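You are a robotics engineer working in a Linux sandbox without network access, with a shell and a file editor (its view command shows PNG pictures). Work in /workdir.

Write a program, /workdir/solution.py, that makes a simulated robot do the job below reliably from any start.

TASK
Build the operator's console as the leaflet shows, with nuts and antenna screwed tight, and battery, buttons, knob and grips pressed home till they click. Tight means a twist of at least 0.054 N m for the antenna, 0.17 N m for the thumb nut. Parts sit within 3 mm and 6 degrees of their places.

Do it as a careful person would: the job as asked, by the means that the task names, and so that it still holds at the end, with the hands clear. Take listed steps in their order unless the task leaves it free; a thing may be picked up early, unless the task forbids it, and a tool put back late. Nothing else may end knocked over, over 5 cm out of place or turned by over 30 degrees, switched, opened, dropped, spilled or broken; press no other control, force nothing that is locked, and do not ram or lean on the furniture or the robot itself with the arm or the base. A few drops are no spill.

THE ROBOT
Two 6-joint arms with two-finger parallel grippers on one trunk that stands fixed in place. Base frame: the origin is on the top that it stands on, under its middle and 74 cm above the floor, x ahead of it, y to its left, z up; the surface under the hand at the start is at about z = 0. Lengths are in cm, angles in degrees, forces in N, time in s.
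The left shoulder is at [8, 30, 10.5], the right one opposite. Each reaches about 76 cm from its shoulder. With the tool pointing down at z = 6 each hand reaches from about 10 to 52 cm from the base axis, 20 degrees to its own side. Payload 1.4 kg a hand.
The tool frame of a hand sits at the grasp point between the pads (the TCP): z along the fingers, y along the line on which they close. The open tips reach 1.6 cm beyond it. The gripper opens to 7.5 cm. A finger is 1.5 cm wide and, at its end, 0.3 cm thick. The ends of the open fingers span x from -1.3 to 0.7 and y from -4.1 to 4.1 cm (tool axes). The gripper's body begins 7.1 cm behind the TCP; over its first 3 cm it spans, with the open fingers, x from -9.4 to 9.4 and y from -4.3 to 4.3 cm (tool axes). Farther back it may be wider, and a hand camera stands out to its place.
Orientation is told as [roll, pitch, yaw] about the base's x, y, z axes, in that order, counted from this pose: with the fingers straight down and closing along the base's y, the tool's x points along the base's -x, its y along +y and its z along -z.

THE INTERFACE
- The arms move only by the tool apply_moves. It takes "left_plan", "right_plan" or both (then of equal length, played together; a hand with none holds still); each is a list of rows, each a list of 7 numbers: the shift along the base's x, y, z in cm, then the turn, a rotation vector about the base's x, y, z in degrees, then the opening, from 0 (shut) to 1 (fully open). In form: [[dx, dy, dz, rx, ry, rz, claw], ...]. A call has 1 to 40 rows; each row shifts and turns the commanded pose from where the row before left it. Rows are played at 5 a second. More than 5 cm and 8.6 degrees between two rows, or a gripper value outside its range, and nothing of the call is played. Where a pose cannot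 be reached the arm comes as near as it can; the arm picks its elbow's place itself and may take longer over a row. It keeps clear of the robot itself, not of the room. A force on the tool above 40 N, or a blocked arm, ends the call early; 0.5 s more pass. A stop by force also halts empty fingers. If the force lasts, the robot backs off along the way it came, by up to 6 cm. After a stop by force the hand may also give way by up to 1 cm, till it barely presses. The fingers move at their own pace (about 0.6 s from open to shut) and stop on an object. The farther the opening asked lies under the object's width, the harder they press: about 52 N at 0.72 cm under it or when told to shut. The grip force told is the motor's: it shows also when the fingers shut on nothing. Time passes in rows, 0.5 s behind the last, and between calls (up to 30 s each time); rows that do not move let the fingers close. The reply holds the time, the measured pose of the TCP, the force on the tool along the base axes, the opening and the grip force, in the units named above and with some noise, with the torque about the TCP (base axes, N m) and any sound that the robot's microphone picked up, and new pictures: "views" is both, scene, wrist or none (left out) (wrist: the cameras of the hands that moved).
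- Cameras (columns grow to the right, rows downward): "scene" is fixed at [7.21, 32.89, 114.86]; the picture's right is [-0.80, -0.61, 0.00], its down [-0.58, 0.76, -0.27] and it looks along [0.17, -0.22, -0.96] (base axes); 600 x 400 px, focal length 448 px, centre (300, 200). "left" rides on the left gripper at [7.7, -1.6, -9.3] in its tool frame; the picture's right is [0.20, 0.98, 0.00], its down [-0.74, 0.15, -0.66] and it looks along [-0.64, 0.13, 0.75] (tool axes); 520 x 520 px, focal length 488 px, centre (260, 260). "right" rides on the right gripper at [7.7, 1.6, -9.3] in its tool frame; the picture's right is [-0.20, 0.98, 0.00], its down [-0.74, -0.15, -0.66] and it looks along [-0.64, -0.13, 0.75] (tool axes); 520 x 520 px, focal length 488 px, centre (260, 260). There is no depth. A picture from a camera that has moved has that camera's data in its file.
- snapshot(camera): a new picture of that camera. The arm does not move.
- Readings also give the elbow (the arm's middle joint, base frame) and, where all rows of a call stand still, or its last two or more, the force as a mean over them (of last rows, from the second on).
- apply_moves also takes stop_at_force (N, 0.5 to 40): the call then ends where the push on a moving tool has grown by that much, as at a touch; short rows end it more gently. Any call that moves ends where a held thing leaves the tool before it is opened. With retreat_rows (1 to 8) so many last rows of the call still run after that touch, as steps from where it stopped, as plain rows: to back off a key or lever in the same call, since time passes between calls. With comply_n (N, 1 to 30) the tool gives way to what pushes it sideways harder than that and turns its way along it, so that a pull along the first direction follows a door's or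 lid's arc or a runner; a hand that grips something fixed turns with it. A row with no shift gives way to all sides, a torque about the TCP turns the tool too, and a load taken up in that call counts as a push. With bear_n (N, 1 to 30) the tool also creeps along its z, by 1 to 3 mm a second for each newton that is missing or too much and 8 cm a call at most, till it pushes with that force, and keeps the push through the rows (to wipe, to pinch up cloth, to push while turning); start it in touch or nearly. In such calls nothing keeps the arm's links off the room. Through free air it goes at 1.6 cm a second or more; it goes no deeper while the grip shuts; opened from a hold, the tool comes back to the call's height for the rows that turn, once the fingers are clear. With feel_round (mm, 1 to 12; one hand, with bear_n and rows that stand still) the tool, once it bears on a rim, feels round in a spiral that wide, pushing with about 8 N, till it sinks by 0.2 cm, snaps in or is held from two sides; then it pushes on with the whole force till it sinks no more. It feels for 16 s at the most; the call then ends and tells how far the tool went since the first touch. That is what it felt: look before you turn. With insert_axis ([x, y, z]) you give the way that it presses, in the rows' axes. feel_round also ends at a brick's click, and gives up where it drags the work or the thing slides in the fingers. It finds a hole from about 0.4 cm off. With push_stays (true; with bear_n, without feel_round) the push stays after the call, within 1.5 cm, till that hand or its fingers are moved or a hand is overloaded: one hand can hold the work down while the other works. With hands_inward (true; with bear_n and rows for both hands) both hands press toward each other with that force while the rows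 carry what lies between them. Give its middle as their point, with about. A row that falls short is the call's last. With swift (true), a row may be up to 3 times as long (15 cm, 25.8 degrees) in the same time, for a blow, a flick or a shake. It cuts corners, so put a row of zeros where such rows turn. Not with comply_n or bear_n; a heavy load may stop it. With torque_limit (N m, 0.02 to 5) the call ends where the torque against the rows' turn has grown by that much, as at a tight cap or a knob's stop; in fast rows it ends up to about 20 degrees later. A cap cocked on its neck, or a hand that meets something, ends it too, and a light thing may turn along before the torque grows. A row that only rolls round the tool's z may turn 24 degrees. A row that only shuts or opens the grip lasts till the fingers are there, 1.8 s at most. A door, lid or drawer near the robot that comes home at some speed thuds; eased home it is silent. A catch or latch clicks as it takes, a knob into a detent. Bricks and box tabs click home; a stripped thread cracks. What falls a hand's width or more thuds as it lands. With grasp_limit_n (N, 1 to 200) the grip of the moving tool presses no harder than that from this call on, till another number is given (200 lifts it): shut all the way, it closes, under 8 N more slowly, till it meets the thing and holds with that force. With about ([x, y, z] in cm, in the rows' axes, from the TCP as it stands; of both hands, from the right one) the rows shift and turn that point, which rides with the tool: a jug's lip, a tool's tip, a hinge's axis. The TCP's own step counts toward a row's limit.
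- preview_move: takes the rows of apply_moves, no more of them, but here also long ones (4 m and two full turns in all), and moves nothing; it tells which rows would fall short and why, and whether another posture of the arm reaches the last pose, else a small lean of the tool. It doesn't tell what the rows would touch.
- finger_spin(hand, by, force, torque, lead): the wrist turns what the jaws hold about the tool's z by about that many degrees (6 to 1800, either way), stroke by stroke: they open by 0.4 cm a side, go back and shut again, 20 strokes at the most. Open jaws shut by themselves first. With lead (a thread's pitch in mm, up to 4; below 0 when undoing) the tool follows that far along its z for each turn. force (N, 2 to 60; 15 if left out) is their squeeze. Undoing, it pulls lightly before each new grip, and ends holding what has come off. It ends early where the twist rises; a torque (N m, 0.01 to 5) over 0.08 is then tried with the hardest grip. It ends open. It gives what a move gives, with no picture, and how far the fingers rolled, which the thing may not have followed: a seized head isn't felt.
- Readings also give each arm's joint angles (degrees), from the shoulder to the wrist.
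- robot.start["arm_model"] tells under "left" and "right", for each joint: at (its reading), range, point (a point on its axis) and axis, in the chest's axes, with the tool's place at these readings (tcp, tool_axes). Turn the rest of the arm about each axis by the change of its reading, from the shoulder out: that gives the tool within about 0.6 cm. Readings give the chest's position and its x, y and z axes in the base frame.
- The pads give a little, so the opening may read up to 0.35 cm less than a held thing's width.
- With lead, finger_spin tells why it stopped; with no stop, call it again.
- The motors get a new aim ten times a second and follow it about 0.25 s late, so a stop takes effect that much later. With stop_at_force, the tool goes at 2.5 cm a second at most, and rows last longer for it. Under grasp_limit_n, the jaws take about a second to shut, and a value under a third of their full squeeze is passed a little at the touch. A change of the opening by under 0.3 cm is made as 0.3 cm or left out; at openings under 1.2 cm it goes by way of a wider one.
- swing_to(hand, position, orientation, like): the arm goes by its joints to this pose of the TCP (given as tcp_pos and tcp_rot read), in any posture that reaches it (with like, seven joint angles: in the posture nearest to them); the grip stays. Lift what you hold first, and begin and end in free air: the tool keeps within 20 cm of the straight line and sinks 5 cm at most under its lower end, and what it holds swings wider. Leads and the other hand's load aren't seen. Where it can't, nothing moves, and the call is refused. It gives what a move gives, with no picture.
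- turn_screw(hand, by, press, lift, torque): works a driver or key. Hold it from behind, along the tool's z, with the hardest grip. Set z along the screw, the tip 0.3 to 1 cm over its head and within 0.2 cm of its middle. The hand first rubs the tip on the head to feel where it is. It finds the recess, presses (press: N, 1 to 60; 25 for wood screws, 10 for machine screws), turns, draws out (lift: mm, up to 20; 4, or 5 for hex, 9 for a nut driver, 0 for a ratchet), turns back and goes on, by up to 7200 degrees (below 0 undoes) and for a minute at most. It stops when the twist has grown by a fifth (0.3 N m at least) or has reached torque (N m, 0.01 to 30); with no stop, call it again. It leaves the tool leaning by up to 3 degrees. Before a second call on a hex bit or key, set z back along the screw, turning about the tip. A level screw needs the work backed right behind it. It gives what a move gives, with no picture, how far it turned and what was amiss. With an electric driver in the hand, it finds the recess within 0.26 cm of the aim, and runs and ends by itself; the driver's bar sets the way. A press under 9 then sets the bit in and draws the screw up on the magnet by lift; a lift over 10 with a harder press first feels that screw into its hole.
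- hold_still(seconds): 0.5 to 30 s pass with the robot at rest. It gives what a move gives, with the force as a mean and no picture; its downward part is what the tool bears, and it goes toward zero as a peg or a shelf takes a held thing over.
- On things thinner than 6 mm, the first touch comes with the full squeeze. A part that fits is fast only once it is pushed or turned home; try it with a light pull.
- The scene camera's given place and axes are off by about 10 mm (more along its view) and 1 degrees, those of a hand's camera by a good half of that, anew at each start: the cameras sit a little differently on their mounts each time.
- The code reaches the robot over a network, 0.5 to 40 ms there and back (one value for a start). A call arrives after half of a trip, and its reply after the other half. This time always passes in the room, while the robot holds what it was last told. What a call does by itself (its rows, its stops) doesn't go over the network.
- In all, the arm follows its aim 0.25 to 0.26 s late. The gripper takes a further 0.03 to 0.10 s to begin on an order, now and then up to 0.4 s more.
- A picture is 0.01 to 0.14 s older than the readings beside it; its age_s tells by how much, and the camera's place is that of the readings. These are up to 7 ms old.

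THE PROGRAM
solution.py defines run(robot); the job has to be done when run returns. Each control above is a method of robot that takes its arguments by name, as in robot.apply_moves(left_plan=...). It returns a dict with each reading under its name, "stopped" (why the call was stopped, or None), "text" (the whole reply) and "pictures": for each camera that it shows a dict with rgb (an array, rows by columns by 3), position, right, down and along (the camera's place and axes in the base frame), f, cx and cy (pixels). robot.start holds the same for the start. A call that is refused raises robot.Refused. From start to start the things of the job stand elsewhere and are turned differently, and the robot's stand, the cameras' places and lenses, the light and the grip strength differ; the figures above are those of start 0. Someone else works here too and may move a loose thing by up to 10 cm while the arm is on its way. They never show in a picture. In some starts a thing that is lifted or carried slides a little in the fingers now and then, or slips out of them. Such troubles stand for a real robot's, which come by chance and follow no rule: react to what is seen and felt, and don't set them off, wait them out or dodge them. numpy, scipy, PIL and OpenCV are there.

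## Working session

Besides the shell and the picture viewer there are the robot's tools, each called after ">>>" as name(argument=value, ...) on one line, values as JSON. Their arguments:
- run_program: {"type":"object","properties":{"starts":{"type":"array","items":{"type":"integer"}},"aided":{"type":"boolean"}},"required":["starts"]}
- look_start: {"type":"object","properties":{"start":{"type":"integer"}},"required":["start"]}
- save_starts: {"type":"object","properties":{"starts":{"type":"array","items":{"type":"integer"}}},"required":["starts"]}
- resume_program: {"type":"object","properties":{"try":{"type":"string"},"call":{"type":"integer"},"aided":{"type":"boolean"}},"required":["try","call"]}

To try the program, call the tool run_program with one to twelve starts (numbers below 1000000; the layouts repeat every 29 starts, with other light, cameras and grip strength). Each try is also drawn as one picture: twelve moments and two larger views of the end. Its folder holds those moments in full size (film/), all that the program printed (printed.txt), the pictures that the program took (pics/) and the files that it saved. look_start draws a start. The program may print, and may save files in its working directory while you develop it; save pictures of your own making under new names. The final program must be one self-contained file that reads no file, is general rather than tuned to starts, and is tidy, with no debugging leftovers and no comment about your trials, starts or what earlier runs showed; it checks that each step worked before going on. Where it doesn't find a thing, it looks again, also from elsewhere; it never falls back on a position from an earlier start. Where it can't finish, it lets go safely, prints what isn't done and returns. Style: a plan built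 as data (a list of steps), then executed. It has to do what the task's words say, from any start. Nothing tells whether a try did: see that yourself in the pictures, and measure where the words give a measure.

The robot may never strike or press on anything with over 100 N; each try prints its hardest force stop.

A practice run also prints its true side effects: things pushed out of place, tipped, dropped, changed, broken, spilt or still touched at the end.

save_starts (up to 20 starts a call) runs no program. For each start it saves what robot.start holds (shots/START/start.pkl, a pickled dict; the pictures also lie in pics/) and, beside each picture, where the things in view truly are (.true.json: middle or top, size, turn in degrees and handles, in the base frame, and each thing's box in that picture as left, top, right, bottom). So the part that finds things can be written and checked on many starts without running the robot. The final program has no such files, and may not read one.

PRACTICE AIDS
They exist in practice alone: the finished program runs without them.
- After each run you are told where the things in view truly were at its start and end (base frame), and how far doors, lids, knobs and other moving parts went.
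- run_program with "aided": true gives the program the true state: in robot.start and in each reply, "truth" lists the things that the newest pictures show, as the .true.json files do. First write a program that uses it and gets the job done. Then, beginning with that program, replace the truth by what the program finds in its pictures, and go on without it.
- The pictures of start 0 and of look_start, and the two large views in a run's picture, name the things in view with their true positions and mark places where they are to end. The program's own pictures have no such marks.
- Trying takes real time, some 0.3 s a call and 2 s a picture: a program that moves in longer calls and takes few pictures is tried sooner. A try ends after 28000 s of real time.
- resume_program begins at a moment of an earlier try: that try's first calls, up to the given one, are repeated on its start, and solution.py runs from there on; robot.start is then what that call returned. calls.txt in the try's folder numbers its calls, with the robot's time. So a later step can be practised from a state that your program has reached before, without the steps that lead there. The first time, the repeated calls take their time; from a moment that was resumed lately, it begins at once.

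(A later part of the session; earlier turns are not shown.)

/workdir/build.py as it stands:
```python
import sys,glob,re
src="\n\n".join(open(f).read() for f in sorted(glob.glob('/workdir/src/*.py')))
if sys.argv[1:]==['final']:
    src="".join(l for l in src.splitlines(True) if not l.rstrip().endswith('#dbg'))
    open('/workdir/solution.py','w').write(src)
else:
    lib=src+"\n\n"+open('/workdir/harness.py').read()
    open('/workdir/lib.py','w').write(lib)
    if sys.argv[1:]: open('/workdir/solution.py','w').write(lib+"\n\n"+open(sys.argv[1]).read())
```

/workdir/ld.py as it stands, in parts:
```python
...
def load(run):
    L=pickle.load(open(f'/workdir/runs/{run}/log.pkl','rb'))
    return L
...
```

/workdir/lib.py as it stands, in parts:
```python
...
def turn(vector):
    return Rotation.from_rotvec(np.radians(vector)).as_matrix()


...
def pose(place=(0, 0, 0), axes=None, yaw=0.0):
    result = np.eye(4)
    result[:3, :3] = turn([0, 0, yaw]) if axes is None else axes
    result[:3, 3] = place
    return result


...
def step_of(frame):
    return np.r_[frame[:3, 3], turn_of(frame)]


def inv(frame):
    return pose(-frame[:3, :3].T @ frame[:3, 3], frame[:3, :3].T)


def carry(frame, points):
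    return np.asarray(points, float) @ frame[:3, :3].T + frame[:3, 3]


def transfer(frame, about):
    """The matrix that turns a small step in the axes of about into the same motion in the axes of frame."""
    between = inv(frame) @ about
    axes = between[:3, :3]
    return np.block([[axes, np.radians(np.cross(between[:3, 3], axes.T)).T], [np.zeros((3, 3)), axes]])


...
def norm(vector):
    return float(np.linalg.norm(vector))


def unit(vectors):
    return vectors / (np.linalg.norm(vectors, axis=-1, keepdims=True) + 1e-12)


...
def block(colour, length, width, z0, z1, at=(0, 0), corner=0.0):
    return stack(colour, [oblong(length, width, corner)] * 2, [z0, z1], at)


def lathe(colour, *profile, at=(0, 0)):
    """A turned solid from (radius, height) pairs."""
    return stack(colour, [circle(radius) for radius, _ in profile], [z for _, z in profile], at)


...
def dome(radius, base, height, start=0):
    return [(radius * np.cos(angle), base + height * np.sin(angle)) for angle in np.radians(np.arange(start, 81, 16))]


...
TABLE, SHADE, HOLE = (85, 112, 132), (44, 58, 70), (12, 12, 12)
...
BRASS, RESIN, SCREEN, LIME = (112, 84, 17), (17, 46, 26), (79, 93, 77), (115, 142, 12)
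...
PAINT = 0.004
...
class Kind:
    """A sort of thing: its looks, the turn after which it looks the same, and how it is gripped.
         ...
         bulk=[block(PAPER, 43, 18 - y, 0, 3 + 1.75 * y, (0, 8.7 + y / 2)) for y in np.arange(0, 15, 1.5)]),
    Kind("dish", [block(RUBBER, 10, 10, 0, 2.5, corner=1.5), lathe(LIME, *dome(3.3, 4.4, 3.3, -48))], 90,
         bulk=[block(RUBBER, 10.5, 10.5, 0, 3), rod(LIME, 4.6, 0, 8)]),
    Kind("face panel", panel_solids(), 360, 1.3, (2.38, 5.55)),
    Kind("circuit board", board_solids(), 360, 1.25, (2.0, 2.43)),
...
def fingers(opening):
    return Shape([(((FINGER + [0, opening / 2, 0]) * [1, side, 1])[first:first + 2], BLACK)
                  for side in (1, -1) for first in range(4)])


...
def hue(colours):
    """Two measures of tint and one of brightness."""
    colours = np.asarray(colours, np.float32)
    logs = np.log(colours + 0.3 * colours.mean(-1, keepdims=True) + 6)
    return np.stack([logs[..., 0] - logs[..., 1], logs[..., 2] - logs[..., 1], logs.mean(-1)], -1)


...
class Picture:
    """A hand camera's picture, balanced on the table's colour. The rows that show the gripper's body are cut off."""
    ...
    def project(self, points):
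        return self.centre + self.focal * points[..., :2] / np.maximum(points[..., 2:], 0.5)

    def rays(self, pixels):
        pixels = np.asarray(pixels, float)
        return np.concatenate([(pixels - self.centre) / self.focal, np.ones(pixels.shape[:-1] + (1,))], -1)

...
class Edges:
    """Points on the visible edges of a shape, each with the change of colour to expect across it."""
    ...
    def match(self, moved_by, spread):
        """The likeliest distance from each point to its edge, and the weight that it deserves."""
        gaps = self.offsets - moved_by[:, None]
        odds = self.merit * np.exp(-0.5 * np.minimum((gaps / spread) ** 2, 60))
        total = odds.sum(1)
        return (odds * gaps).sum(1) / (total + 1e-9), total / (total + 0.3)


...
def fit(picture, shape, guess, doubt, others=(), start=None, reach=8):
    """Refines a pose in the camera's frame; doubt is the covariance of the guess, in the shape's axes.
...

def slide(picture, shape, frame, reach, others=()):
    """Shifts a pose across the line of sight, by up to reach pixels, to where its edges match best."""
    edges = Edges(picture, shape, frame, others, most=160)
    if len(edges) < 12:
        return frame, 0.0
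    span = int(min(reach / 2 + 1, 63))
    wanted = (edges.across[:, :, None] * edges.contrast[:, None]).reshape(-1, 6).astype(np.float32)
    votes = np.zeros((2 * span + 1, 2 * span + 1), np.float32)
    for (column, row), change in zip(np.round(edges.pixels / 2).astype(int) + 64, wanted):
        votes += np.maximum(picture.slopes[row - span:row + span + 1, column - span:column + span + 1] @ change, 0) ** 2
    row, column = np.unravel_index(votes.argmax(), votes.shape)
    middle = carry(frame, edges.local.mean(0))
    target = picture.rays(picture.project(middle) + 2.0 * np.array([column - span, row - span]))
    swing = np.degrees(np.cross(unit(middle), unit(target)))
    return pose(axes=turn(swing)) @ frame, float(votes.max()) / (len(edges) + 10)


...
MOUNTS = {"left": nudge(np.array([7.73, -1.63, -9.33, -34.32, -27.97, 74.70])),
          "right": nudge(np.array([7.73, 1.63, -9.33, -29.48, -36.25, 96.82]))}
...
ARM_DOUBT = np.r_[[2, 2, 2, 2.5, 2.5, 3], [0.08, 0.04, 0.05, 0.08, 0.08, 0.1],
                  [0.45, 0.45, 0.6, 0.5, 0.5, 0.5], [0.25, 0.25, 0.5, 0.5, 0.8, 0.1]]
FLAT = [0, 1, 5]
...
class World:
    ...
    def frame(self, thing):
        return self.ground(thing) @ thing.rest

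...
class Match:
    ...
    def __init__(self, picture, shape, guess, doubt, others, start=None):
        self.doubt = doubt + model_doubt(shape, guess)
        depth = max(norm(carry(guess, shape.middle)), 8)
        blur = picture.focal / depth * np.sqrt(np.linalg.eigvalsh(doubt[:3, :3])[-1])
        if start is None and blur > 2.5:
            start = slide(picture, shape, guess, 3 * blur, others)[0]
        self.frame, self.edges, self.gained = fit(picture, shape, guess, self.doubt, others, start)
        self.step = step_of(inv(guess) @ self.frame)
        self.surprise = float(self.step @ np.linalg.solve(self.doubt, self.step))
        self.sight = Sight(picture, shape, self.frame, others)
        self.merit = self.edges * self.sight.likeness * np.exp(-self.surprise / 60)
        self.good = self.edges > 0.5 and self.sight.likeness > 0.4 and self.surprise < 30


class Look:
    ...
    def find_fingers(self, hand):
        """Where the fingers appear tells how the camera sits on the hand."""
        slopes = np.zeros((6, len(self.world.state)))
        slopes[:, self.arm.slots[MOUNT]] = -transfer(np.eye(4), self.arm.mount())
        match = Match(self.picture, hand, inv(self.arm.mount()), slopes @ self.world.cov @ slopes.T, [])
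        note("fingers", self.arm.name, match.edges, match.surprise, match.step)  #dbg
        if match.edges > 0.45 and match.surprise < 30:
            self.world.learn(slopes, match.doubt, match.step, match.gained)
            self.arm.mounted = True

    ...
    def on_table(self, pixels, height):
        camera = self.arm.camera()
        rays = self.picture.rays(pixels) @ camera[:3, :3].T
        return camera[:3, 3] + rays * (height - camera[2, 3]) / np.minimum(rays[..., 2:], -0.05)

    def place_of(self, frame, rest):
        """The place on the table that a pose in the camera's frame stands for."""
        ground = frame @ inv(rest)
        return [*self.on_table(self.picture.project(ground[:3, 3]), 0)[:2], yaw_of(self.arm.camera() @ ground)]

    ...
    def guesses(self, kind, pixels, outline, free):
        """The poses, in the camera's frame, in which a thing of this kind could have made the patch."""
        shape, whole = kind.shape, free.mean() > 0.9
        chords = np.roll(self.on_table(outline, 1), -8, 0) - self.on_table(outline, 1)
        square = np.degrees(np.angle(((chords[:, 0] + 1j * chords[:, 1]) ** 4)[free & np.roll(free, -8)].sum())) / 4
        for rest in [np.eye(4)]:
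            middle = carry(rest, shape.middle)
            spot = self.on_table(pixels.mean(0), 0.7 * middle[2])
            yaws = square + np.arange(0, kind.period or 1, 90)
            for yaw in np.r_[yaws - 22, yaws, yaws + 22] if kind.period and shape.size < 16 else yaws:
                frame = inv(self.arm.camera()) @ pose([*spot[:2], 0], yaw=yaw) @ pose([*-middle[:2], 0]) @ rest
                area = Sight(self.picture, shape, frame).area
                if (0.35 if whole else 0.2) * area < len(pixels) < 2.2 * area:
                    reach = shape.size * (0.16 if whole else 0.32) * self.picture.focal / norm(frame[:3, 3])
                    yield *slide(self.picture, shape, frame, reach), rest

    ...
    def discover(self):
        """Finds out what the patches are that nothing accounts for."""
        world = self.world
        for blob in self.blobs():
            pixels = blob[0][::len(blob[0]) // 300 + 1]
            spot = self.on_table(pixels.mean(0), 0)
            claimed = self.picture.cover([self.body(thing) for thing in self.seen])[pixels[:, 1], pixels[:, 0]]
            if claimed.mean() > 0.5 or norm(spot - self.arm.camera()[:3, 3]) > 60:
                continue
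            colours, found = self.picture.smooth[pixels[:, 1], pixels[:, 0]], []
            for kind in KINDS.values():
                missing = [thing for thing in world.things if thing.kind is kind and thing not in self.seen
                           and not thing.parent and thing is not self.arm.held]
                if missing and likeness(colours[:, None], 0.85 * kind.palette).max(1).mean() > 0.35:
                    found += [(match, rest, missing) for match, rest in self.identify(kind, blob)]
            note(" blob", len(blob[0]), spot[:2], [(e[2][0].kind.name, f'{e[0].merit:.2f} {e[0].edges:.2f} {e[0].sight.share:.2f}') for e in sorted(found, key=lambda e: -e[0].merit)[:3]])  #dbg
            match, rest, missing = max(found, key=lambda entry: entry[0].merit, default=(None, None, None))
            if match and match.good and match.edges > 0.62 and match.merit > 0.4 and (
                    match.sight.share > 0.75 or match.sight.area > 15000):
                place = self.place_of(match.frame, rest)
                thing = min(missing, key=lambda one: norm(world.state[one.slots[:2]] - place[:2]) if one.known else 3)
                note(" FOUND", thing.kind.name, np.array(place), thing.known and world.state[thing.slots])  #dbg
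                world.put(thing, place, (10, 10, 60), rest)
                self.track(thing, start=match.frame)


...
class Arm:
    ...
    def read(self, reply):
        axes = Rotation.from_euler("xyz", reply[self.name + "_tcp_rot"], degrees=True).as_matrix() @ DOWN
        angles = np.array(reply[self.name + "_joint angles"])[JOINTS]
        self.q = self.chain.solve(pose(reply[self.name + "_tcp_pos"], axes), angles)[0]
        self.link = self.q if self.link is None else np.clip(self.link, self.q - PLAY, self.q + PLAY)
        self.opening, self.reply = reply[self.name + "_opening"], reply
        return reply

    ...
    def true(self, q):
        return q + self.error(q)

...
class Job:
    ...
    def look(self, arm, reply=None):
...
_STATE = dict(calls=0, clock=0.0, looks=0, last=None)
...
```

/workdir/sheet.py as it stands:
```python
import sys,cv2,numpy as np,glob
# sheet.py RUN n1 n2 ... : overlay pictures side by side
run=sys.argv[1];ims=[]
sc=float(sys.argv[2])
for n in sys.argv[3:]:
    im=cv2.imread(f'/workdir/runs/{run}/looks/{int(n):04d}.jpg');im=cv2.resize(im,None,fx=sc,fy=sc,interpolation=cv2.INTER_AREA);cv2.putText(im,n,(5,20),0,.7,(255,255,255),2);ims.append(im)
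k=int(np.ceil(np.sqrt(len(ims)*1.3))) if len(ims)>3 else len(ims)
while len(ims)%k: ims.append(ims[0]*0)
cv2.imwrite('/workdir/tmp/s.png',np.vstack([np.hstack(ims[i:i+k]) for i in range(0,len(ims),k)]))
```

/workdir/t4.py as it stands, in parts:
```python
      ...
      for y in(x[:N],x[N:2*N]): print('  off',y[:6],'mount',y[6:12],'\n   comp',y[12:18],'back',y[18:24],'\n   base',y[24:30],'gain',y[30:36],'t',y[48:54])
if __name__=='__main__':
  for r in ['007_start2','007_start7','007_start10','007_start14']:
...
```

View /workdir/tmp/s.png

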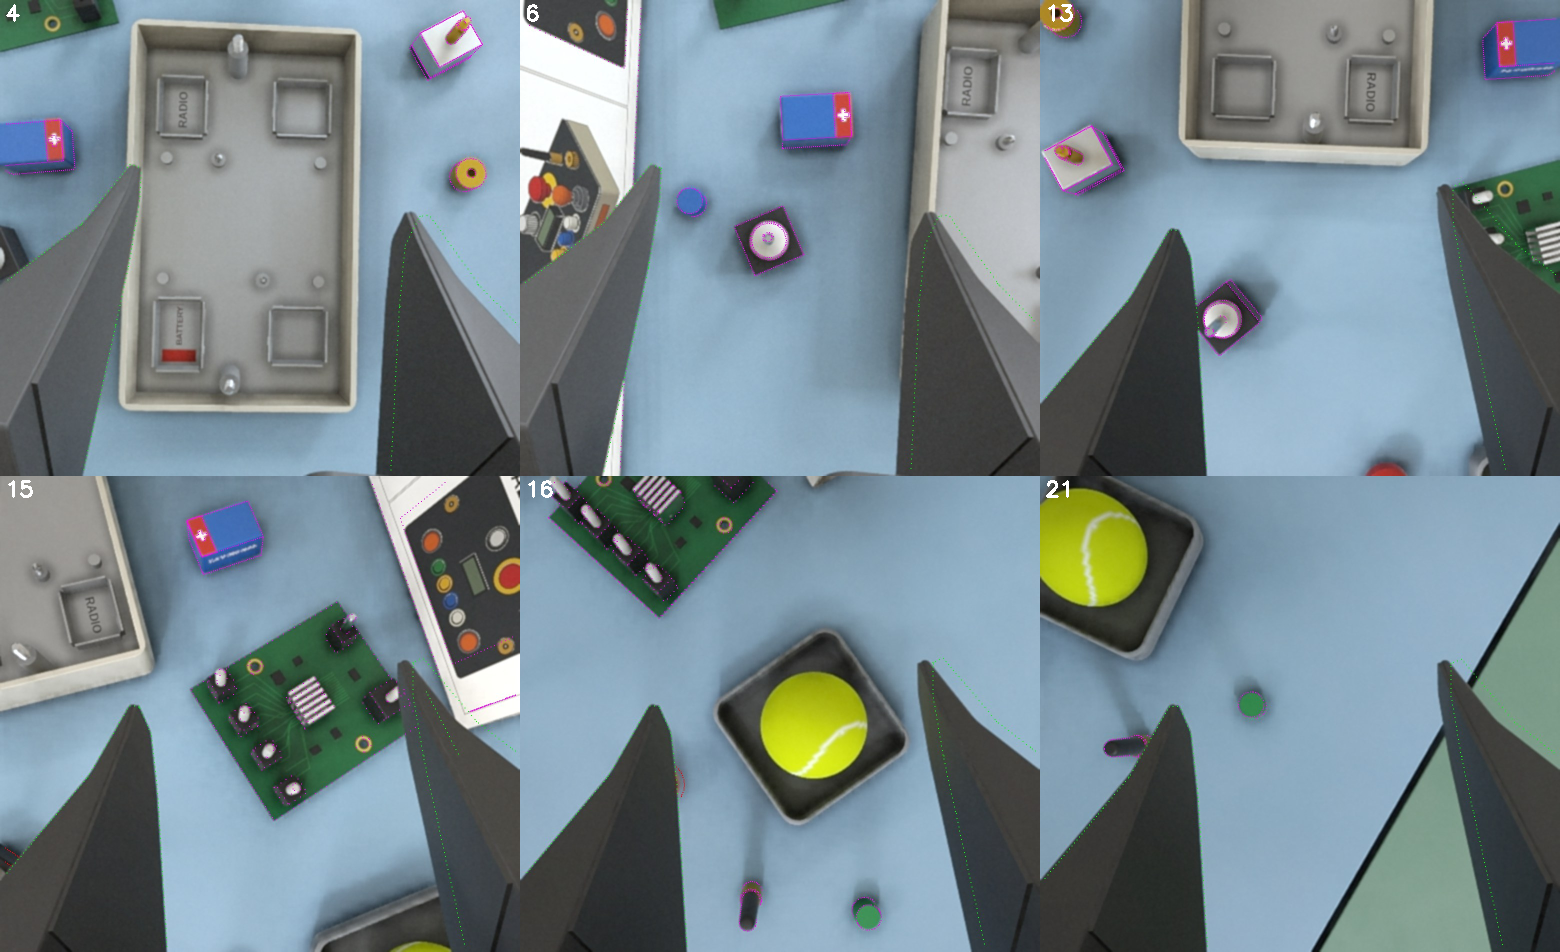

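```bash
cd /workdir/scratch && export OMP_NUM_THREADS=1 && cat > ../t21.py <<'E'
import sys,pickle
exec(open('/workdir/lib.py').read())
hand=fingers(7.5)
ims=[]
for s in range(0,29):
  d=pickle.load(open(f'/workdir/shots/{s}/start.pkl','rb'))
  out=[]
  for h in MOUNTS:
    P=Picture(d['pictures'][h],np.float32([0.87,0.94,1.03]))
    T=transfer(np.eye(4),MOUNTS[h]);doubt=T@np.diag(np.array([.45,.45,.6,.5,.5,.5])**2)@T.T
    res=[]
    for dz in (-1.2,-.6,0,.6,1.2):
        g=inv(MOUNTS[h]);st=pose([0,0,dz])@g
        st=slide(P,hand,st,50)[0]
        f,sc,_=fit(P,hand,g,doubt,[],st,12)
        res.append((sc,dz,f))
    sc,dz,f=max(res,key=lambda r:r[0])
    out.append(f"{h[0]} f={P.focal:.0f} op={d[h+'_opening']} {np.array([r[0] for r in res])} {step_of(inv(MOUNTS[h])@inv(f))}")
    if s in(0,3) :
        im=(255*np.clip(P.smooth[:,:,::-1]/200,0,1)**.5).astype(np.uint8);im=cv2.resize(im,None,fx=1.5,fy=1.5)
        for px in Edges(P,hand,f).pixels: x,y=np.round((px+.5)*1.5-.5).astype(int);im[y,x]=(0,255,0)
        ims.append(im[220:])
  print(s,*out)
cv2.imwrite('/workdir/tmp/s.png',np.vstack([np.hstack(ims[:2]),np.hstack(ims[2:])]))
E
python ../t21.py
```

```text
0 l f=488 op=7.5 [0.55 0.57 0.74 0.73 0.74] [-0.22  0.24 -0.56  0.02 -0.44  0.31] r f=488 op=7.5 [0.47 0.51 0.85 0.85 0.84] [-0.36 -0.29 -0.91 -0.27  0.45 -0.28]
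1 l f=488 op=7.51 [0.52 0.82 0.82 0.51 0.48] [ 0.39  0.    0.18  0.01  0.2  -0.08] r f=488 op=7.51 [0.5  0.85 0.85 0.48 0.46] [ 0.05 -0.16  0.28 -0.35  0.08 -0.02]
2 l f=488 op=7.5 [0.52 0.9  0.9  0.89 0.44] [-0.11 -0.35 -0.11  0.11 -0.03 -0.13] r f=488 op=7.5 [0.71 0.7  0.7  0.39 0.3 ] [-0.04 -0.32  0.57  0.66  0.15  0.47]
3 l f=488 op=7.5 [0.53 0.73 0.72 0.48 0.45] [-0.03  0.07  0.54  0.18  0.48  0.22] r f=488 op=7.5 [0.49 0.41 0.4  0.35 0.37] [-0.32  0.76  1.7   1.05 -0.59 -1.07]
4 l f=488 op=7.5 [0.4  0.75 0.74 0.74 0.74] [ 0.13 -0.03 -0.58 -0.1   0.59 -0.16] r f=488 op=7.5 [0.44 0.72 0.45 0.35 0.39] [ 0.32  0.04  0.4  -0.3  -0.49  0.11]
5 l f=488 op=7.5 [0.49 0.5  0.52 0.87 0.87] [ 0.24 -0.44 -1.01 -0.1   0.21 -0.17] r f=488 op=7.5 [0.52 0.87 0.86 0.86 0.48] [-0.68  0.24 -0.13  0.15 -0.1  -0.46]
6 l f=488 op=7.51 [0.48 0.52 0.52 0.62 0.62] [ 0.17 -0.35 -1.    0.02 -0.43  0.43] r f=488 op=7.51 [0.47 0.49 0.96 0.96 0.96] [ 0.23 -0.3  -0.69 -0.17  0.17 -0.04]
7 l f=488 op=7.49 [0.46 0.46 0.78 0.78 0.78] [-0.68 -0.1  -0.22 -0.27  0.25  0.19] r f=488 op=7.49 [0.47 0.51 0.84 0.84 0.84] [-0.32 -0.32 -0.54  0.05  0.31  0.  ]
8 l f=488 op=7.5 [0.41 0.76 0.76 0.42 0.4 ] [-0.29 -0.37  0.49 -0.67  0.33 -0.18] r f=488 op=7.5 [0.43 0.46 0.77 0.77 0.77] [-0.07  0.07 -0.5  -0.08 -0.56 -0.02]
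9 l f=488 op=7.5 [0.65 0.65 0.34 0.32 0.3 ] [ 0.44 -0.32  1.04  0.23 -0.27 -0.01] r f=488 op=7.5 [0.45 0.48 0.73 0.73 0.73] [-0.2  -0.45 -0.84  0.16  0.14 -0.1 ]
10 l f=488 op=7.5 [0.51 0.51 0.75 0.74 0.75] [ 0.06 -0.05 -0.34 -0.04 -0.37  0.19] r f=488 op=7.5 [0.52 0.55 0.54 0.82 0.82] [-0.32 -0.02 -0.72 -0.25 -0.24 -0.58]
11 l f=488 op=7.51 [0.49 0.5  0.67 0.68 0.55] [-0.28 -0.05 -0.35 -0.06  0.39  0.06] r f=488 op=7.51 [0.87 0.87 0.88 0.47 0.43] [ 0.02 -0.48  0.74 -0.17  0.02 -0.07]
12 l f=488 op=7.51 [0.52 0.75 0.75 0.75 0.48] [ 0.27  0.32  0.08 -0.12 -0.11 -0.04] r f=488 op=7.51 [0.51 0.83 0.83 0.83 0.49] [-0.29 -0.1  -0.08  0.46  0.44 -0.14]
13 l f=488 op=7.5 [0.45 0.64 0.64 0.39 0.41] [-0.86  0.37  0.55 -0.14  0.06 -0.33] r f=488 op=7.5 [0.5  0.5  0.75 0.75 0.75] [ 0.11 -0.29 -0.53 -0.27  0.04  0.15]
14 l f=488 op=7.5 [0.51 0.91 0.92 0.92 0.47] [ 0.18 -0.58  0.08 -0.74 -0.04 -0.  ] r f=488 op=7.5 [0.88 0.88 0.39 0.38 0.35] [ 0.41  0.08  1.16  0.03  0.37 -0.24]
15 l f=488 op=7.5 [0.54 0.93 0.93 0.93 0.47] [-0.31  0.46  0.17  0.34 -0.21  0.07] r f=488 op=7.5 [0.5  0.51 0.86 0.86 0.5 ] [-0.15  0.03 -0.35 -0.69  0.15 -0.31]
16 l f=488 op=7.5 [0.75 0.75 0.76 0.76 0.41] [-0.18 -0.42 -0.1  -0.04 -0.29  0.11] r f=488 op=7.5 [0.49 0.5  0.81 0.82 0.45] [-0.14  0.29 -0.14 -0.19 -0.   -0.03]
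17 l f=488 op=7.5 [0.75 0.75 0.48 0.46 0.43] [-0.17  0.51  0.7  -0.05  0.61 -0.27] r f=488 op=7.5 [0.52 0.51 0.52 0.83 0.83] [-0.73 -0.36 -1.08 -0.08 -0.05  0.15]
18 l f=488 op=7.51 [0.58 0.75 0.75 0.52 0.48] [ 0.3   0.12  0.13 -0.03  0.77 -0.24] r f=488 op=7.51 [0.51 0.95 0.95 0.47 0.42] [-0.01 -0.07  0.54 -0.67  0.17 -0.3 ]
19 l f=488 op=7.49 [0.52 0.56 0.86 0.86 0.86] [ 0.39 -0.36 -0.63  0.4   0.37  0.5 ] r f=488 op=7.49 [0.51 0.97 0.97 0.97 0.97] [-0.19 -0.02 -0.25  0.3  -0.19  0.07]
20 l f=488 op=7.5 [0.48 0.66 0.66 0.66 0.46] [-0.44  0.55 -0.22  0.03  0.01  0.11] r f=488 op=7.5 [0.47 0.48 0.84 0.84 0.57] [ 0.6   0.01 -0.15  0.36  0.1   0.04]
21 l f=488 op=7.5 [0.52 0.4  0.39 0.37 0.33] [-0.17  0.15  1.13  0.24  0.06 -0.26] r f=488 op=7.5 [0.76 0.76 0.45 0.44 0.38] [ 0.08 -0.32  1.1   0.09 -0.07  0.47]
22 l f=488 op=7.5 [0.75 0.8  0.8  0.5  0.47] [-0.11  0.42  0.51  0.62  0.63  0.01] r f=488 op=7.5 [0.47 0.7  0.71 0.5  0.55] [ 0.3  -0.63  0.18  0.01  0.49 -0.25]
23 l f=488 op=7.5 [0.39 0.4  0.59 0.59 0.6 ] [-0.31  0.32 -0.69  0.37 -0.21 -0.12] r f=488 op=7.5 [0.47 0.76 0.76 0.76 0.46] [ 0.15  0.25  0.02  0.29 -0.3   0.06]
24 l f=488 op=7.51 [0.82 0.81 0.51 0.43 0.41] [ 0.21 -0.49  1.1  -0.33 -0.01 -1.24] r f=488 op=7.51 [0.52 0.89 0.88 0.89 0.5 ] [-0.14  0.15 -0.14  0.3  -0.25 -0.31]
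25 l f=488 op=7.49 [0.53 0.74 0.76 0.75 0.75] [-0.69 -0.22 -0.72 -0.29  0.01  0.41] r f=488 op=7.49 [0.5  0.84 0.85 0.84 0.48] [-0.2  -0.24 -0.1   0.02  0.51 -0.27]
26 l f=488 op=7.49 [0.49 0.51 0.54 0.54 0.66] [ 0.06  0.24 -1.45  0.3  -0.42  0.07] r f=488 op=7.49 [0.49 0.49 0.94 0.94 0.94] [ 0.32 -0.27 -0.41 -0.09  0.21  0.01]
27 l f=488 op=7.5 [0.46 0.67 0.67 0.67 0.47] [ 0.21 -0.73  0.06  0.32 -0.43 -0.19] r f=488 op=7.5 [0.49 0.88 0.88 0.44 0.44] [-0.06 -0.42  0.46 -0.63 -0.11  0.55]
28 l f=488 op=7.51 [0.91 0.9  0.91 0.5  0.44] [ 0.24  0.15  0.44 -0.64  0.18 -0.28] r f=488 op=7.51 [0.49 0.52 0.55 0.93 0.93] [-0.1  -0.59 -1.22  0.42 -0.43 -0.34]
```

View /workdir/tmp/s.png

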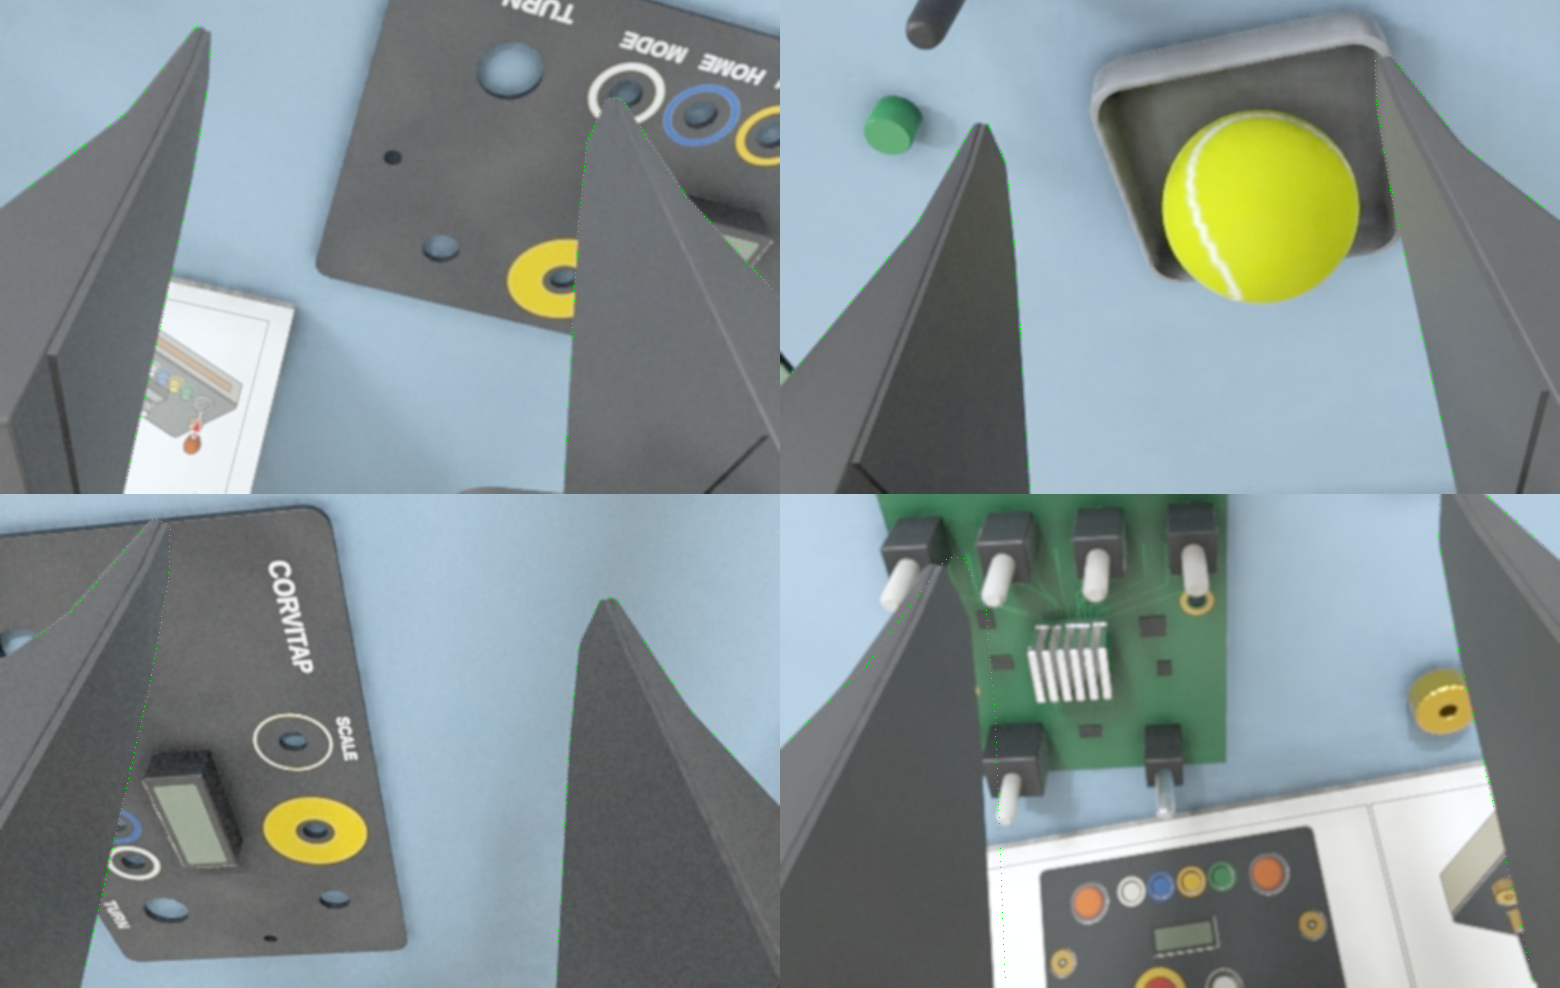

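```bash
cd /workdir && export OMP_NUM_THREADS=1 && python - <<'E'
p='src/c_vision.py';s=open(p).read()
i=s.index('def slide(')
s=s[:i]+'''def slide(picture, shape, frame, reach, deep=0.0, others=()):
    """Shifts a pose by up to reach pixels across the line of sight and deep cm along it, to where it matches best."""
    edges = Edges(picture, shape, frame, others, most=160)
    if len(edges) < 12:
        return frame, 0.0
    span, middle = int(min(reach / 2 + 1, 63)), carry(frame, edges.local.mean(0))
    wanted = (edges.across[:, :, None] * edges.contrast[:, None]).reshape(-1, 6).astype(np.float32)
    count = int(deep / norm(middle) * norm(edges.pixels.std(0)) / 3 + 0.5)
    results = []
    for depth in np.arange(-count, count + 1) * deep / (count + 0.5):
        trial = pose(unit(middle) * depth) @ frame
        pixels = np.clip(picture.project(carry(trial, edges.local)), 0, picture.size - 1)
        votes = np.zeros((2 * span + 1, 2 * span + 1), np.float32)
        for (column, row), change in zip(np.round(pixels / 2).astype(int) + 64, wanted):
            window = picture.slopes[row - span:row + span + 1, column - span:column + span + 1]
            votes += np.maximum(window @ change, 0) ** 2
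        row, column = np.unravel_index(votes.argmax(), votes.shape)
        target = picture.rays(picture.project(middle) + 2.0 * np.array([column - span, row - span]))
        swing = np.degrees(np.cross(unit(middle), unit(target)))
        results.append((pose(axes=turn(swing)) @ trial, float(votes.max()) / (len(edges) + 10)))
    return max(results, key=lambda result: result[1])
'''
open(p,'w').write(s)
p='src/e_world.py';s=open(p).read()
s=s.replace('''        depth = max(norm(carry(guess, shape.middle)), 8)
        blur = picture.focal / depth * np.sqrt(np.linalg.eigvalsh(doubt[:3, :3])[-1])
        if start is None and blur > 2.5:
            start = slide(picture, shape, guess, 3 * blur, others)[0]
''','''        ray = carry(guess, shape.middle) @ guess[:3, :3]
        blur = picture.focal / max(norm(ray), 8) * np.sqrt(np.linalg.eigvalsh(doubt[:3, :3])[-1])
        deep = 3 * np.sqrt(unit(ray) @ doubt[:3, :3] @ unit(ray))
        if start is not None:
            start = slide(picture, shape, start, 10, deep, others)[0]
        elif blur > 2.5:
            start = slide(picture, shape, guess, 3 * blur, deep, others)[0]
''')
s=s.replace('''[0.45, 0.45, 0.6, 0.5, 0.5, 0.5]''','''[0.45, 0.45, 0.8, 0.5, 0.5, 0.5]''')
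s=s.replace('''if match.edges > 0.45 and match.surprise < 30:''','''if match.edges > 0.62 and match.surprise < 30:''')
s=s.replace('''                    yield *slide(self.picture, shape, frame, reach), rest''','''                    yield *slide(self.picture, shape, frame, reach, 2.5 * self.height_doubt()), rest''')
s=s.replace('''if (0.35 if whole else 0.2) * area < len(pixels) < 2.2 * area:
                    reach = shape.size * (0.16 if whole else 0.32) * self.picture.focal / norm(frame[:3, 3])''','''if (0.3 if whole else 0.2) * area < len(pixels) < 3 * area:
                    reach = shape.size * (0.2 if whole else 0.32) * self.picture.focal / norm(frame[:3, 3])''')
s=s.replace('''    def place_of(self''','''    def height_doubt(self):
        slopes = self.world.slopes(self.arm, pose(self.on_table(self.picture.centre, 0)))[2]
        return np.sqrt(slopes @ self.world.cov @ slopes)

    def place_of(self''')
s=s.replace("match.sight.area > 15000","match.sight.area > 10000")
open(p,'w').write(s)
p='src/b_parts.py';s=open(p).read()
i=s.index('    Kind("dish"');j=s.index('    Kind("face panel"')
s=s[:i]+'''    Kind("dish", [block((80, 83, 86), 10, 10, 0, 2.5, corner=1.5),
                  block((36, 38, 36), 9.3, 9.3, 2.5, 2.5 + PAINT, corner=1.2)], 90),
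    Kind("tennis ball", [lathe(LIME, *dome(3.3, 4.0, 3.3, -48))]),
'''+s[j:]
open(p,'w').write(s)
E
cat > replay.py <<'E'
# replay.py RUN [upto]: feeds a log's pictures through the world model (cwd scratch)
import sys,pickle,json,glob
exec(open('/workdir/lib.py').read())
def entries(run):
    f=open(f'/workdir/runs/{run}/log.pkl','rb')
    while True:
        try: name,k,r=pickle.load(f)
        except EOFError: return
        for p in r['pictures'].values(): p['rgb']=cv2.imdecode(p['png'],1)[:,:,::-1]
        yield name,k,r
def truths(s):
    out=[]
    for f in glob.glob(f'/workdir/shots/{s%29}/pics/*.true.json'):
        d=json.load(open(f));d=d if isinstance(d,list) else d.get('things',d)
        out+=[(t['name'],np.array(t.get('centre') or t.get('middle')),t.get('yaw',0)) for t in d]
    return out
class R: pass
def replay(run):
    _os.makedirs(run,exist_ok=True);_os.chdir(run)
    global _LOG;_LOG=None
    it=entries(run);r=R();r.start=next(it)[2];job=Job(r);_STATE['calls']=0
    for a in job.arms: job.look(a,r.start)
    for n,(name,k,rep) in enumerate(it,1):
        _STATE['calls']=n
        for a in job.arms:
            if a.name+'_tcp_pos' in rep: a.read(rep)
        for a in job.arms:
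            if a.name in rep['pictures']: job.look(a,rep)
    _os.chdir('..');return job
if __name__=='__main__' and sys.argv[0].endswith('replay.py'):
  for run in sys.argv[1:]:
    t0=_tm.process_time();job=replay(run);w=job.world;tr=truths(int(run.split('start')[1]));bad=[]
    for t in w.things:
        c=[norm(p[:2]-w.state[t.slots[:2]]) for n,p,y in tr if n==t.kind.name]
        if t.known and len(c) and min(c)>1.5 and (t.kind.count==1 or len({tuple(p.round()) for n,p,y in tr if n==t.kind.name})==2): bad.append((t.kind.name,round(min(c),1)))
    print(run,'missing',[t.kind.name for t in w.things if not t.known],'off',bad,'cpu',round(_tm.process_time()-t0),[a.mounted for a in job.arms])
E
python build.py && cd scratch && (python ../replay.py 009_start{0,1,3} & python ../replay.py 009_start{8,12,20,28}; wait)
```

```text
009_start0 missing ['dish', 'tennis ball'] off [] cpu 13 [True, True]
009_start1 missing ['dish', 'tennis ball'] off [('circuit board', 2.1), ('joystick module', 1.7), ('radio module', 1.7), ('antenna', 2.1), ('dust boot', 1.8), ('dust boot', 1.9), ('ball grip', 2.2), ('thumb nut', 2.3), ('green button', 2.2), ('blue button', 2.2)] cpu 15 [True, True]
009_start3 missing ['dish', 'tennis ball', 'battery', 'green button', 'white button'] off [] cpu 11 [True, True]
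009_start8 missing ['dish', 'tennis ball'] off [] cpu 13 [True, True]
009_start12 missing ['dish', 'tennis ball'] off [] cpu 14 [True, True]
009_start20 missing ['leaflet', 'dish', 'tennis ball', 'battery', 'antenna'] off [] cpu 16 [True, True]
009_start28 missing ['dish', 'tennis ball', 'dust boot', 'thumb nut', 'thumb nut', 'white button'] off [('face panel', 3.2), ('radio module', 2.4), ('battery', 2.3), ('antenna', 1.7), ('ball grip', 2.9), ('yellow button', 2.1), ('blue button', 2.3)] cpu 15 [True, True]
```

```bash
cd /workdir/scratch && grep -E "dish'|ball'" 009_start0/notes.txt | grep blob | cut -c1-200 | head; echo; grep -E "blob|LOOK" 009_start3/notes.txt | cut -c1-170 | sed -n '8,30p'; sed -i "s#f'/workdir/runs/{run}/looks#(f'/workdir/scratch/{run[2:]}' if run[:2]=='s/' else f'/workdir/runs/{run}')+f'/looks#" ../sheet.py
```

```text
[0 0s]  blob 47349 [46.66 35.24] [('face panel', '0.57 0.93 0.52'), ('dish', '0.16 0.27 0.89'), ('face panel', '0.12 0.34 0.77')]
[0 0s]  blob 29489 [ 49.47 -28.29] [('dish', '0.20 0.57 0.95'), ('dish', '0.07 0.22 0.93'), ('dish', '0.06 0.22 0.86')]
[5 0s]  blob 15343 [-2.25  0.55] [('dish', '0.12 0.27 0.66'), ('dish', '0.11 0.24 0.71'), ('dish', '0.09 0.22 0.73')]
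[5 0s]  blob 7668 [ 6.48 24.56] [('face panel', '0.44 0.73 0.11'), ('dish', '0.30 0.41 0.35'), ('dish', '0.11 0.17 0.41')]
[6 0s]  blob 27307 [59.73  0.36] [('leaflet', '0.62 0.96 0.09'), ('dish', '0.09 0.36 0.62'), ('face panel', '0.08 0.36 0.29')]
[9 0s]  blob 3132 [ 6.31 37.29] [('dish', '0.19 0.35 0.38'), ('dust boot', '0.14 0.21 1.00'), ('joystick module', '0.12 0.24 1.00')]
[9 0s]  blob 2008 [ 5.89 22.51] [('dish', '0.41 0.52 0.13'), ('dish', '0.29 0.48 0.13'), ('dust boot', '0.18 0.23 0.55')]
[14 0s]  blob 16634 [-0.51  0.22] [('dish', '0.08 0.24 0.45'), ('dish', '0.08 0.21 0.77'), ('dish', '0.07 0.19 0.77')]
[14 0s]  blob 2760 [  7.77 -24.25] [('dish', '0.18 0.37 0.17'), ('joystick module', '0.13 0.28 0.58'), ('dish', '0.09 0.19 0.18')]
[15 0s]  blob 5703 [ 48.49 -25.04] [('dish', '0.52 0.81 0.20'), ('dish', '0.15 0.31 0.26'), ('dish', '0.13 0.28 0.23')]

[4 0s]  blob 3087 [29.75 17.87] [('joystick module', '0.50 0.83 1.00'), ('joystick module', '0.38 0.64 1.00'), ('joystick module', '0.35 0.60 1.00')]
[4 0s]  blob 1117 [44.81  1.33] [('yellow button', '0.64 0.81 1.00'), ('thumb nut', '0.27 0.62 1.00'), ('radio module', '0.03 0.15 1.00')]
[4 0s]  blob 758 [36.31 10.49] [('dial knob', '0.63 0.79 1.00'), ('white button', '0.60 0.67 1.00')]
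[4 0s]  blob 621 [17.05 -6.22] [('thumb nut', '0.42 0.68 0.34'), ('antenna', '0.16 0.48 0.32'), ('radio module', '0.06 0.66 0.14')]
[4 0s]  blob 309 [48.42 -2.69] [('dust boot', '0.10 0.32 0.35'), ('antenna', '0.00 0.47 0.22')]
[4 0s]  blob 279 [43.97 25.61] [('dust boot', '0.12 0.34 0.30'), ('antenna', '0.07 0.35 0.30'), ('leaflet', '0.00 0.11 0.35')]
[4 0s] LOOK left [30.92 10.7  22.  ] seen ['case', 'joystick module', 'yellow button', 'dial knob']
[5 0s]  blob 7124 [9.6  1.53] [('battery', '0.29 0.64 1.00'), ('battery', '0.18 0.38 0.99'), ('battery', '0.14 0.34 1.00')]
[5 0s]  blob 3071 [2.16 3.06] [('dust boot', '0.13 0.21 0.65'), ('joystick module', '0.08 0.24 0.61'), ('joystick module', '0.07 0.23 0.56')]
[5 0s]  blob 2129 [ 2.8 22.1] [('dish', '0.19 0.31 0.09'), ('dust boot', '0.17 0.28 0.67'), ('dish', '0.14 0.23 0.10')]
[5 0s]  blob 1877 [22.58 21.79] [('ball grip', '0.69 0.91 0.74')]
[5 0s]  blob 1042 [28.96 18.11] [('joystick module', '0.48 0.95 0.21'), ('joystick module', '0.41 0.89 0.21'), ('joystick module', '0.30 0.65 0.22')]
[5 0s]  blob 343 [17.71 -5.95] []
[5 0s] LOOK left [14.03 12.89 17.12] seen []
[6 0s]  blob 10546 [60.87 -4.17] [('radio module', '0.21 0.51 1.00'), ('radio module', '0.19 0.49 1.00'), ('radio module', '0.13 0.29 1.00')]
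[6 0s]  blob 2136 [49.49 -2.61] [('dust boot', '0.64 0.86 1.00'), ('antenna', '0.16 0.40 1.00'), ('joystick module', '0.14 0.41 1.00')]
[6 0s] LOOK left [46.25 10.33 22.08] seen ['case', 'face panel', 'yellow button', 'dust boot']
[7 0s]  blob 921 [30.73 18.33] [('antenna', '0.06 0.26 0.58'), ('joystick module', '0.02 0.23 0.89'), ('joystick module', '0.02 0.14 0.83')]
[7 0s]  blob 449 [50.19 49.3 ] [('dust boot', '0.24 0.43 0.25'), ('radio module', '0.09 0.53 0.11'), ('radio module', '0.08 0.47 0.09')]
[7 0s] LOOK left [45.22 22.82 22.14] seen ['face panel', 'dial knob']
[8 0s]  blob 1441 [21.4  21.46] [('ball grip', '0.64 0.92 0.89')]
[8 0s]  blob 138 [22.68 33.86] [('white button', '0.41 0.69 0.45')]
[8 0s] LOOK left [28.92 23.64 21.84] seen ['face panel', 'joystick module', 'dial knob', 'ball grip']
```

```bash
cd /workdir && grep -E "^\[4 0s\]" scratch/009_start3/notes.txt | cut -c1-190|head -14; python sheet.py s/009_start3 0.5 4 5 6 17 18 19
```

```text
[4 0s]  blob 25471 [31.38 -3.27] [('case', '0.56 0.76 0.22'), ('case', '0.30 0.49 0.26'), ('dish', '0.30 0.59 0.49')]
[4 0s]  FOUND case [ 30.93 -12.51 -90.65] False
[4 0s]   track case 0.00 edges 0.76 like 0.74 surprise 0.35 share 0.22 bare 0.00 [-0.1  -0.01  0.15] True
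[4 0s]  blob 3087 [29.75 17.87] [('joystick module', '0.50 0.83 1.00'), ('joystick module', '0.38 0.64 1.00'), ('joystick module', '0.35 0.60 1.00')]
[4 0s]  FOUND joystick module [29.56 17.62 24.23] False
[4 0s]   track joystick module 0.00 edges 0.83 like 0.64 surprise 3.41 share 1.00 bare 0.07 [ 0.02  0.07 -0.35] True
[4 0s]  blob 1117 [44.81  1.33] [('yellow button', '0.64 0.81 1.00'), ('thumb nut', '0.27 0.62 1.00'), ('radio module', '0.03 0.15 1.00')]
[4 0s]  FOUND yellow button [ 44.39   1.48 -38.75] False
[4 0s]   track yellow button 0.00 edges 0.76 like 0.80 surprise 0.38 share 1.00 bare 0.00 [-0.01  0.01  0.01] True
[4 0s]  blob 758 [36.31 10.49] [('dial knob', '0.63 0.79 1.00'), ('white button', '0.60 0.67 1.00')]
[4 0s]  FOUND dial knob [ 35.97  10.51 -38.84] False
[4 0s]   track dial knob 0.00 edges 0.80 like 0.81 surprise 1.01 share 1.00 bare 0.21 [ 0.02  0.02 -0.15] True
[4 0s]  blob 621 [17.05 -6.22] [('thumb nut', '0.42 0.68 0.34'), ('antenna', '0.16 0.48 0.32'), ('radio module', '0.06 0.66 0.14')]
[4 0s]  blob 309 [48.42 -2.69] [('dust boot', '0.10 0.32 0.35'), ('antenna', '0.00 0.47 0.22')]
```

View /workdir/tmp/s.png

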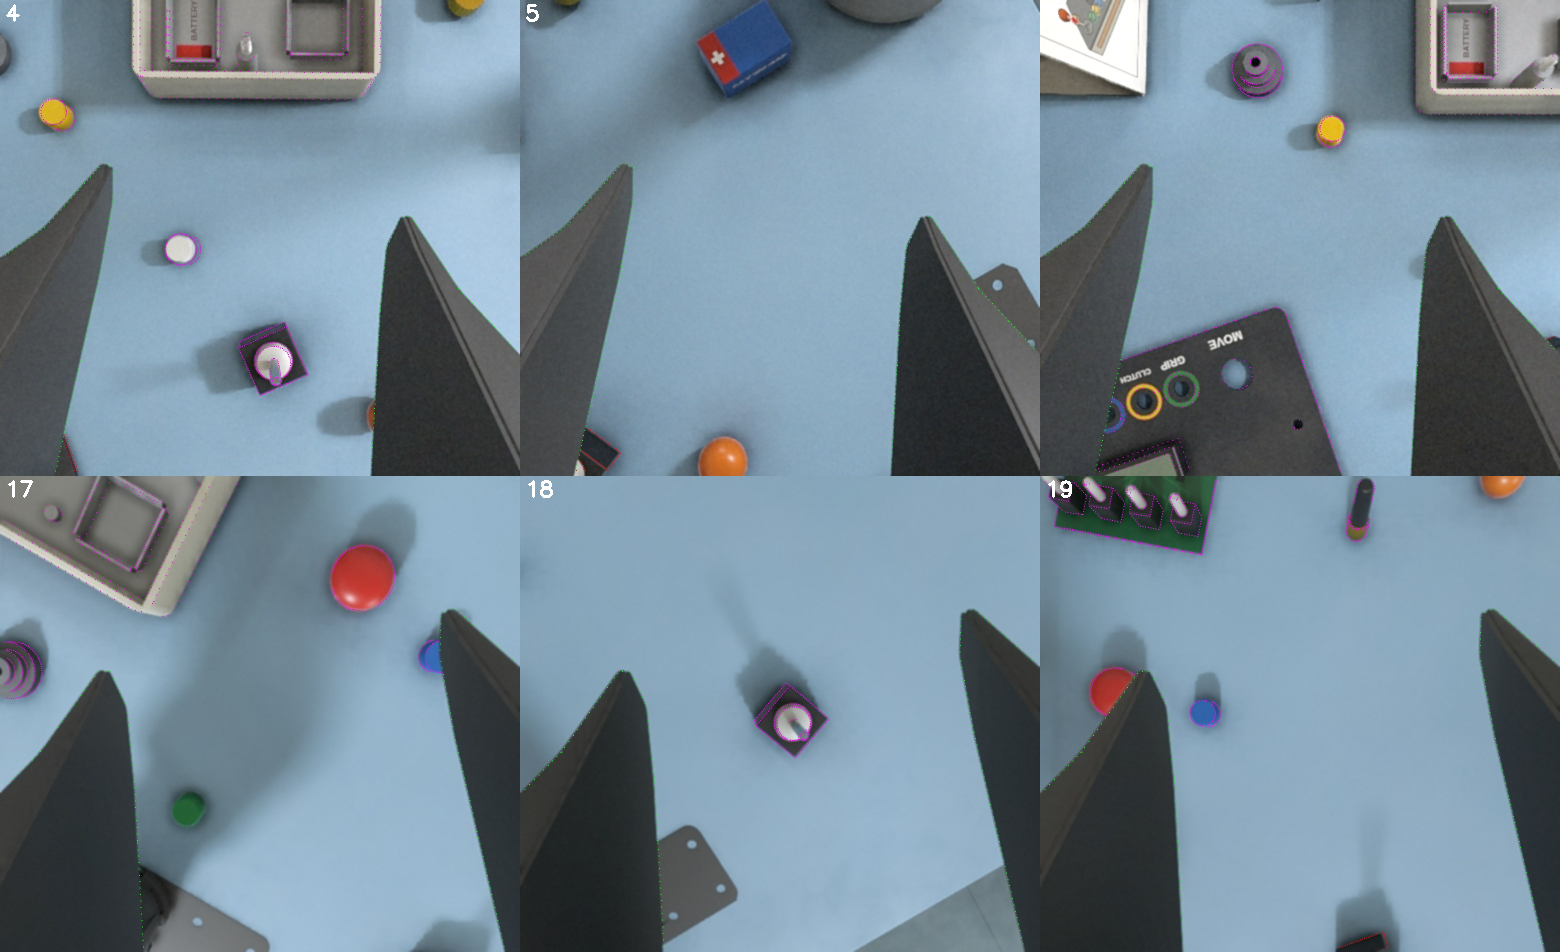

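```bash
cd /workdir/scratch && export OMP_NUM_THREADS=1 && cat > ../t22.py <<'E'
exec(open('/workdir/replay.py').read())
out=[]
for run,n in(('009_start3',4),('009_start3',5),('009_start3',17),('009_start28',5),('009_start20',4),('009_start20',13)):
    r=list(entries(run))[n][2];d=next(iter(r['pictures'].values()))
    P=Picture(d,np.float32([0.87,0.94,1.03]));h=hue(cv2.GaussianBlur(P.smooth,(0,0),1.2))-hue(TABLE)
    im=(255*np.clip(P.smooth[:,:,::-1]/200,0,1)**.7).astype(np.uint8);im[~P.bare]=im[~P.bare]//2+np.uint8([0,0,100])
    pl=np.full((476,260,3),255,np.uint8)
    for t in h[::5,::5].reshape(-1,3):
        for k,c in((0,(0,0,255)),(1,(255,0,0))):
            x,y=int(130+t[k]*500),int(150-t[2]*200)
            if 0<=x<260 and 0<=y<476: pl[y,x]=c
    pl[:,[80,130,180]]=200;pl[[150,250,350]]=200
    out.append(np.hstack([im,pl]))
    if n==4 and run[-1]=='3': print(P.smooth[249,160:202].mean(1).round())
cv2.imwrite('/workdir/tmp/s.png',cv2.resize(np.vstack([np.hstack(out[i:i+2]) for i in(0,2,4)]),None,fx=.85,fy=.85,interpolation=cv2.INTER_AREA))
E
python ../t22.py
```

```text
[ 55.  51.  45.  41.  47.  82. 125. 149. 152. 150. 152. 152. 152. 152. 153. 154. 155. 153. 152. 153. 154. 155. 155. 155. 154. 155. 155. 155. 154. 155. 159. 161. 152. 151. 138.  88.  69.  71.  74.  77.  82.  86.]
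```

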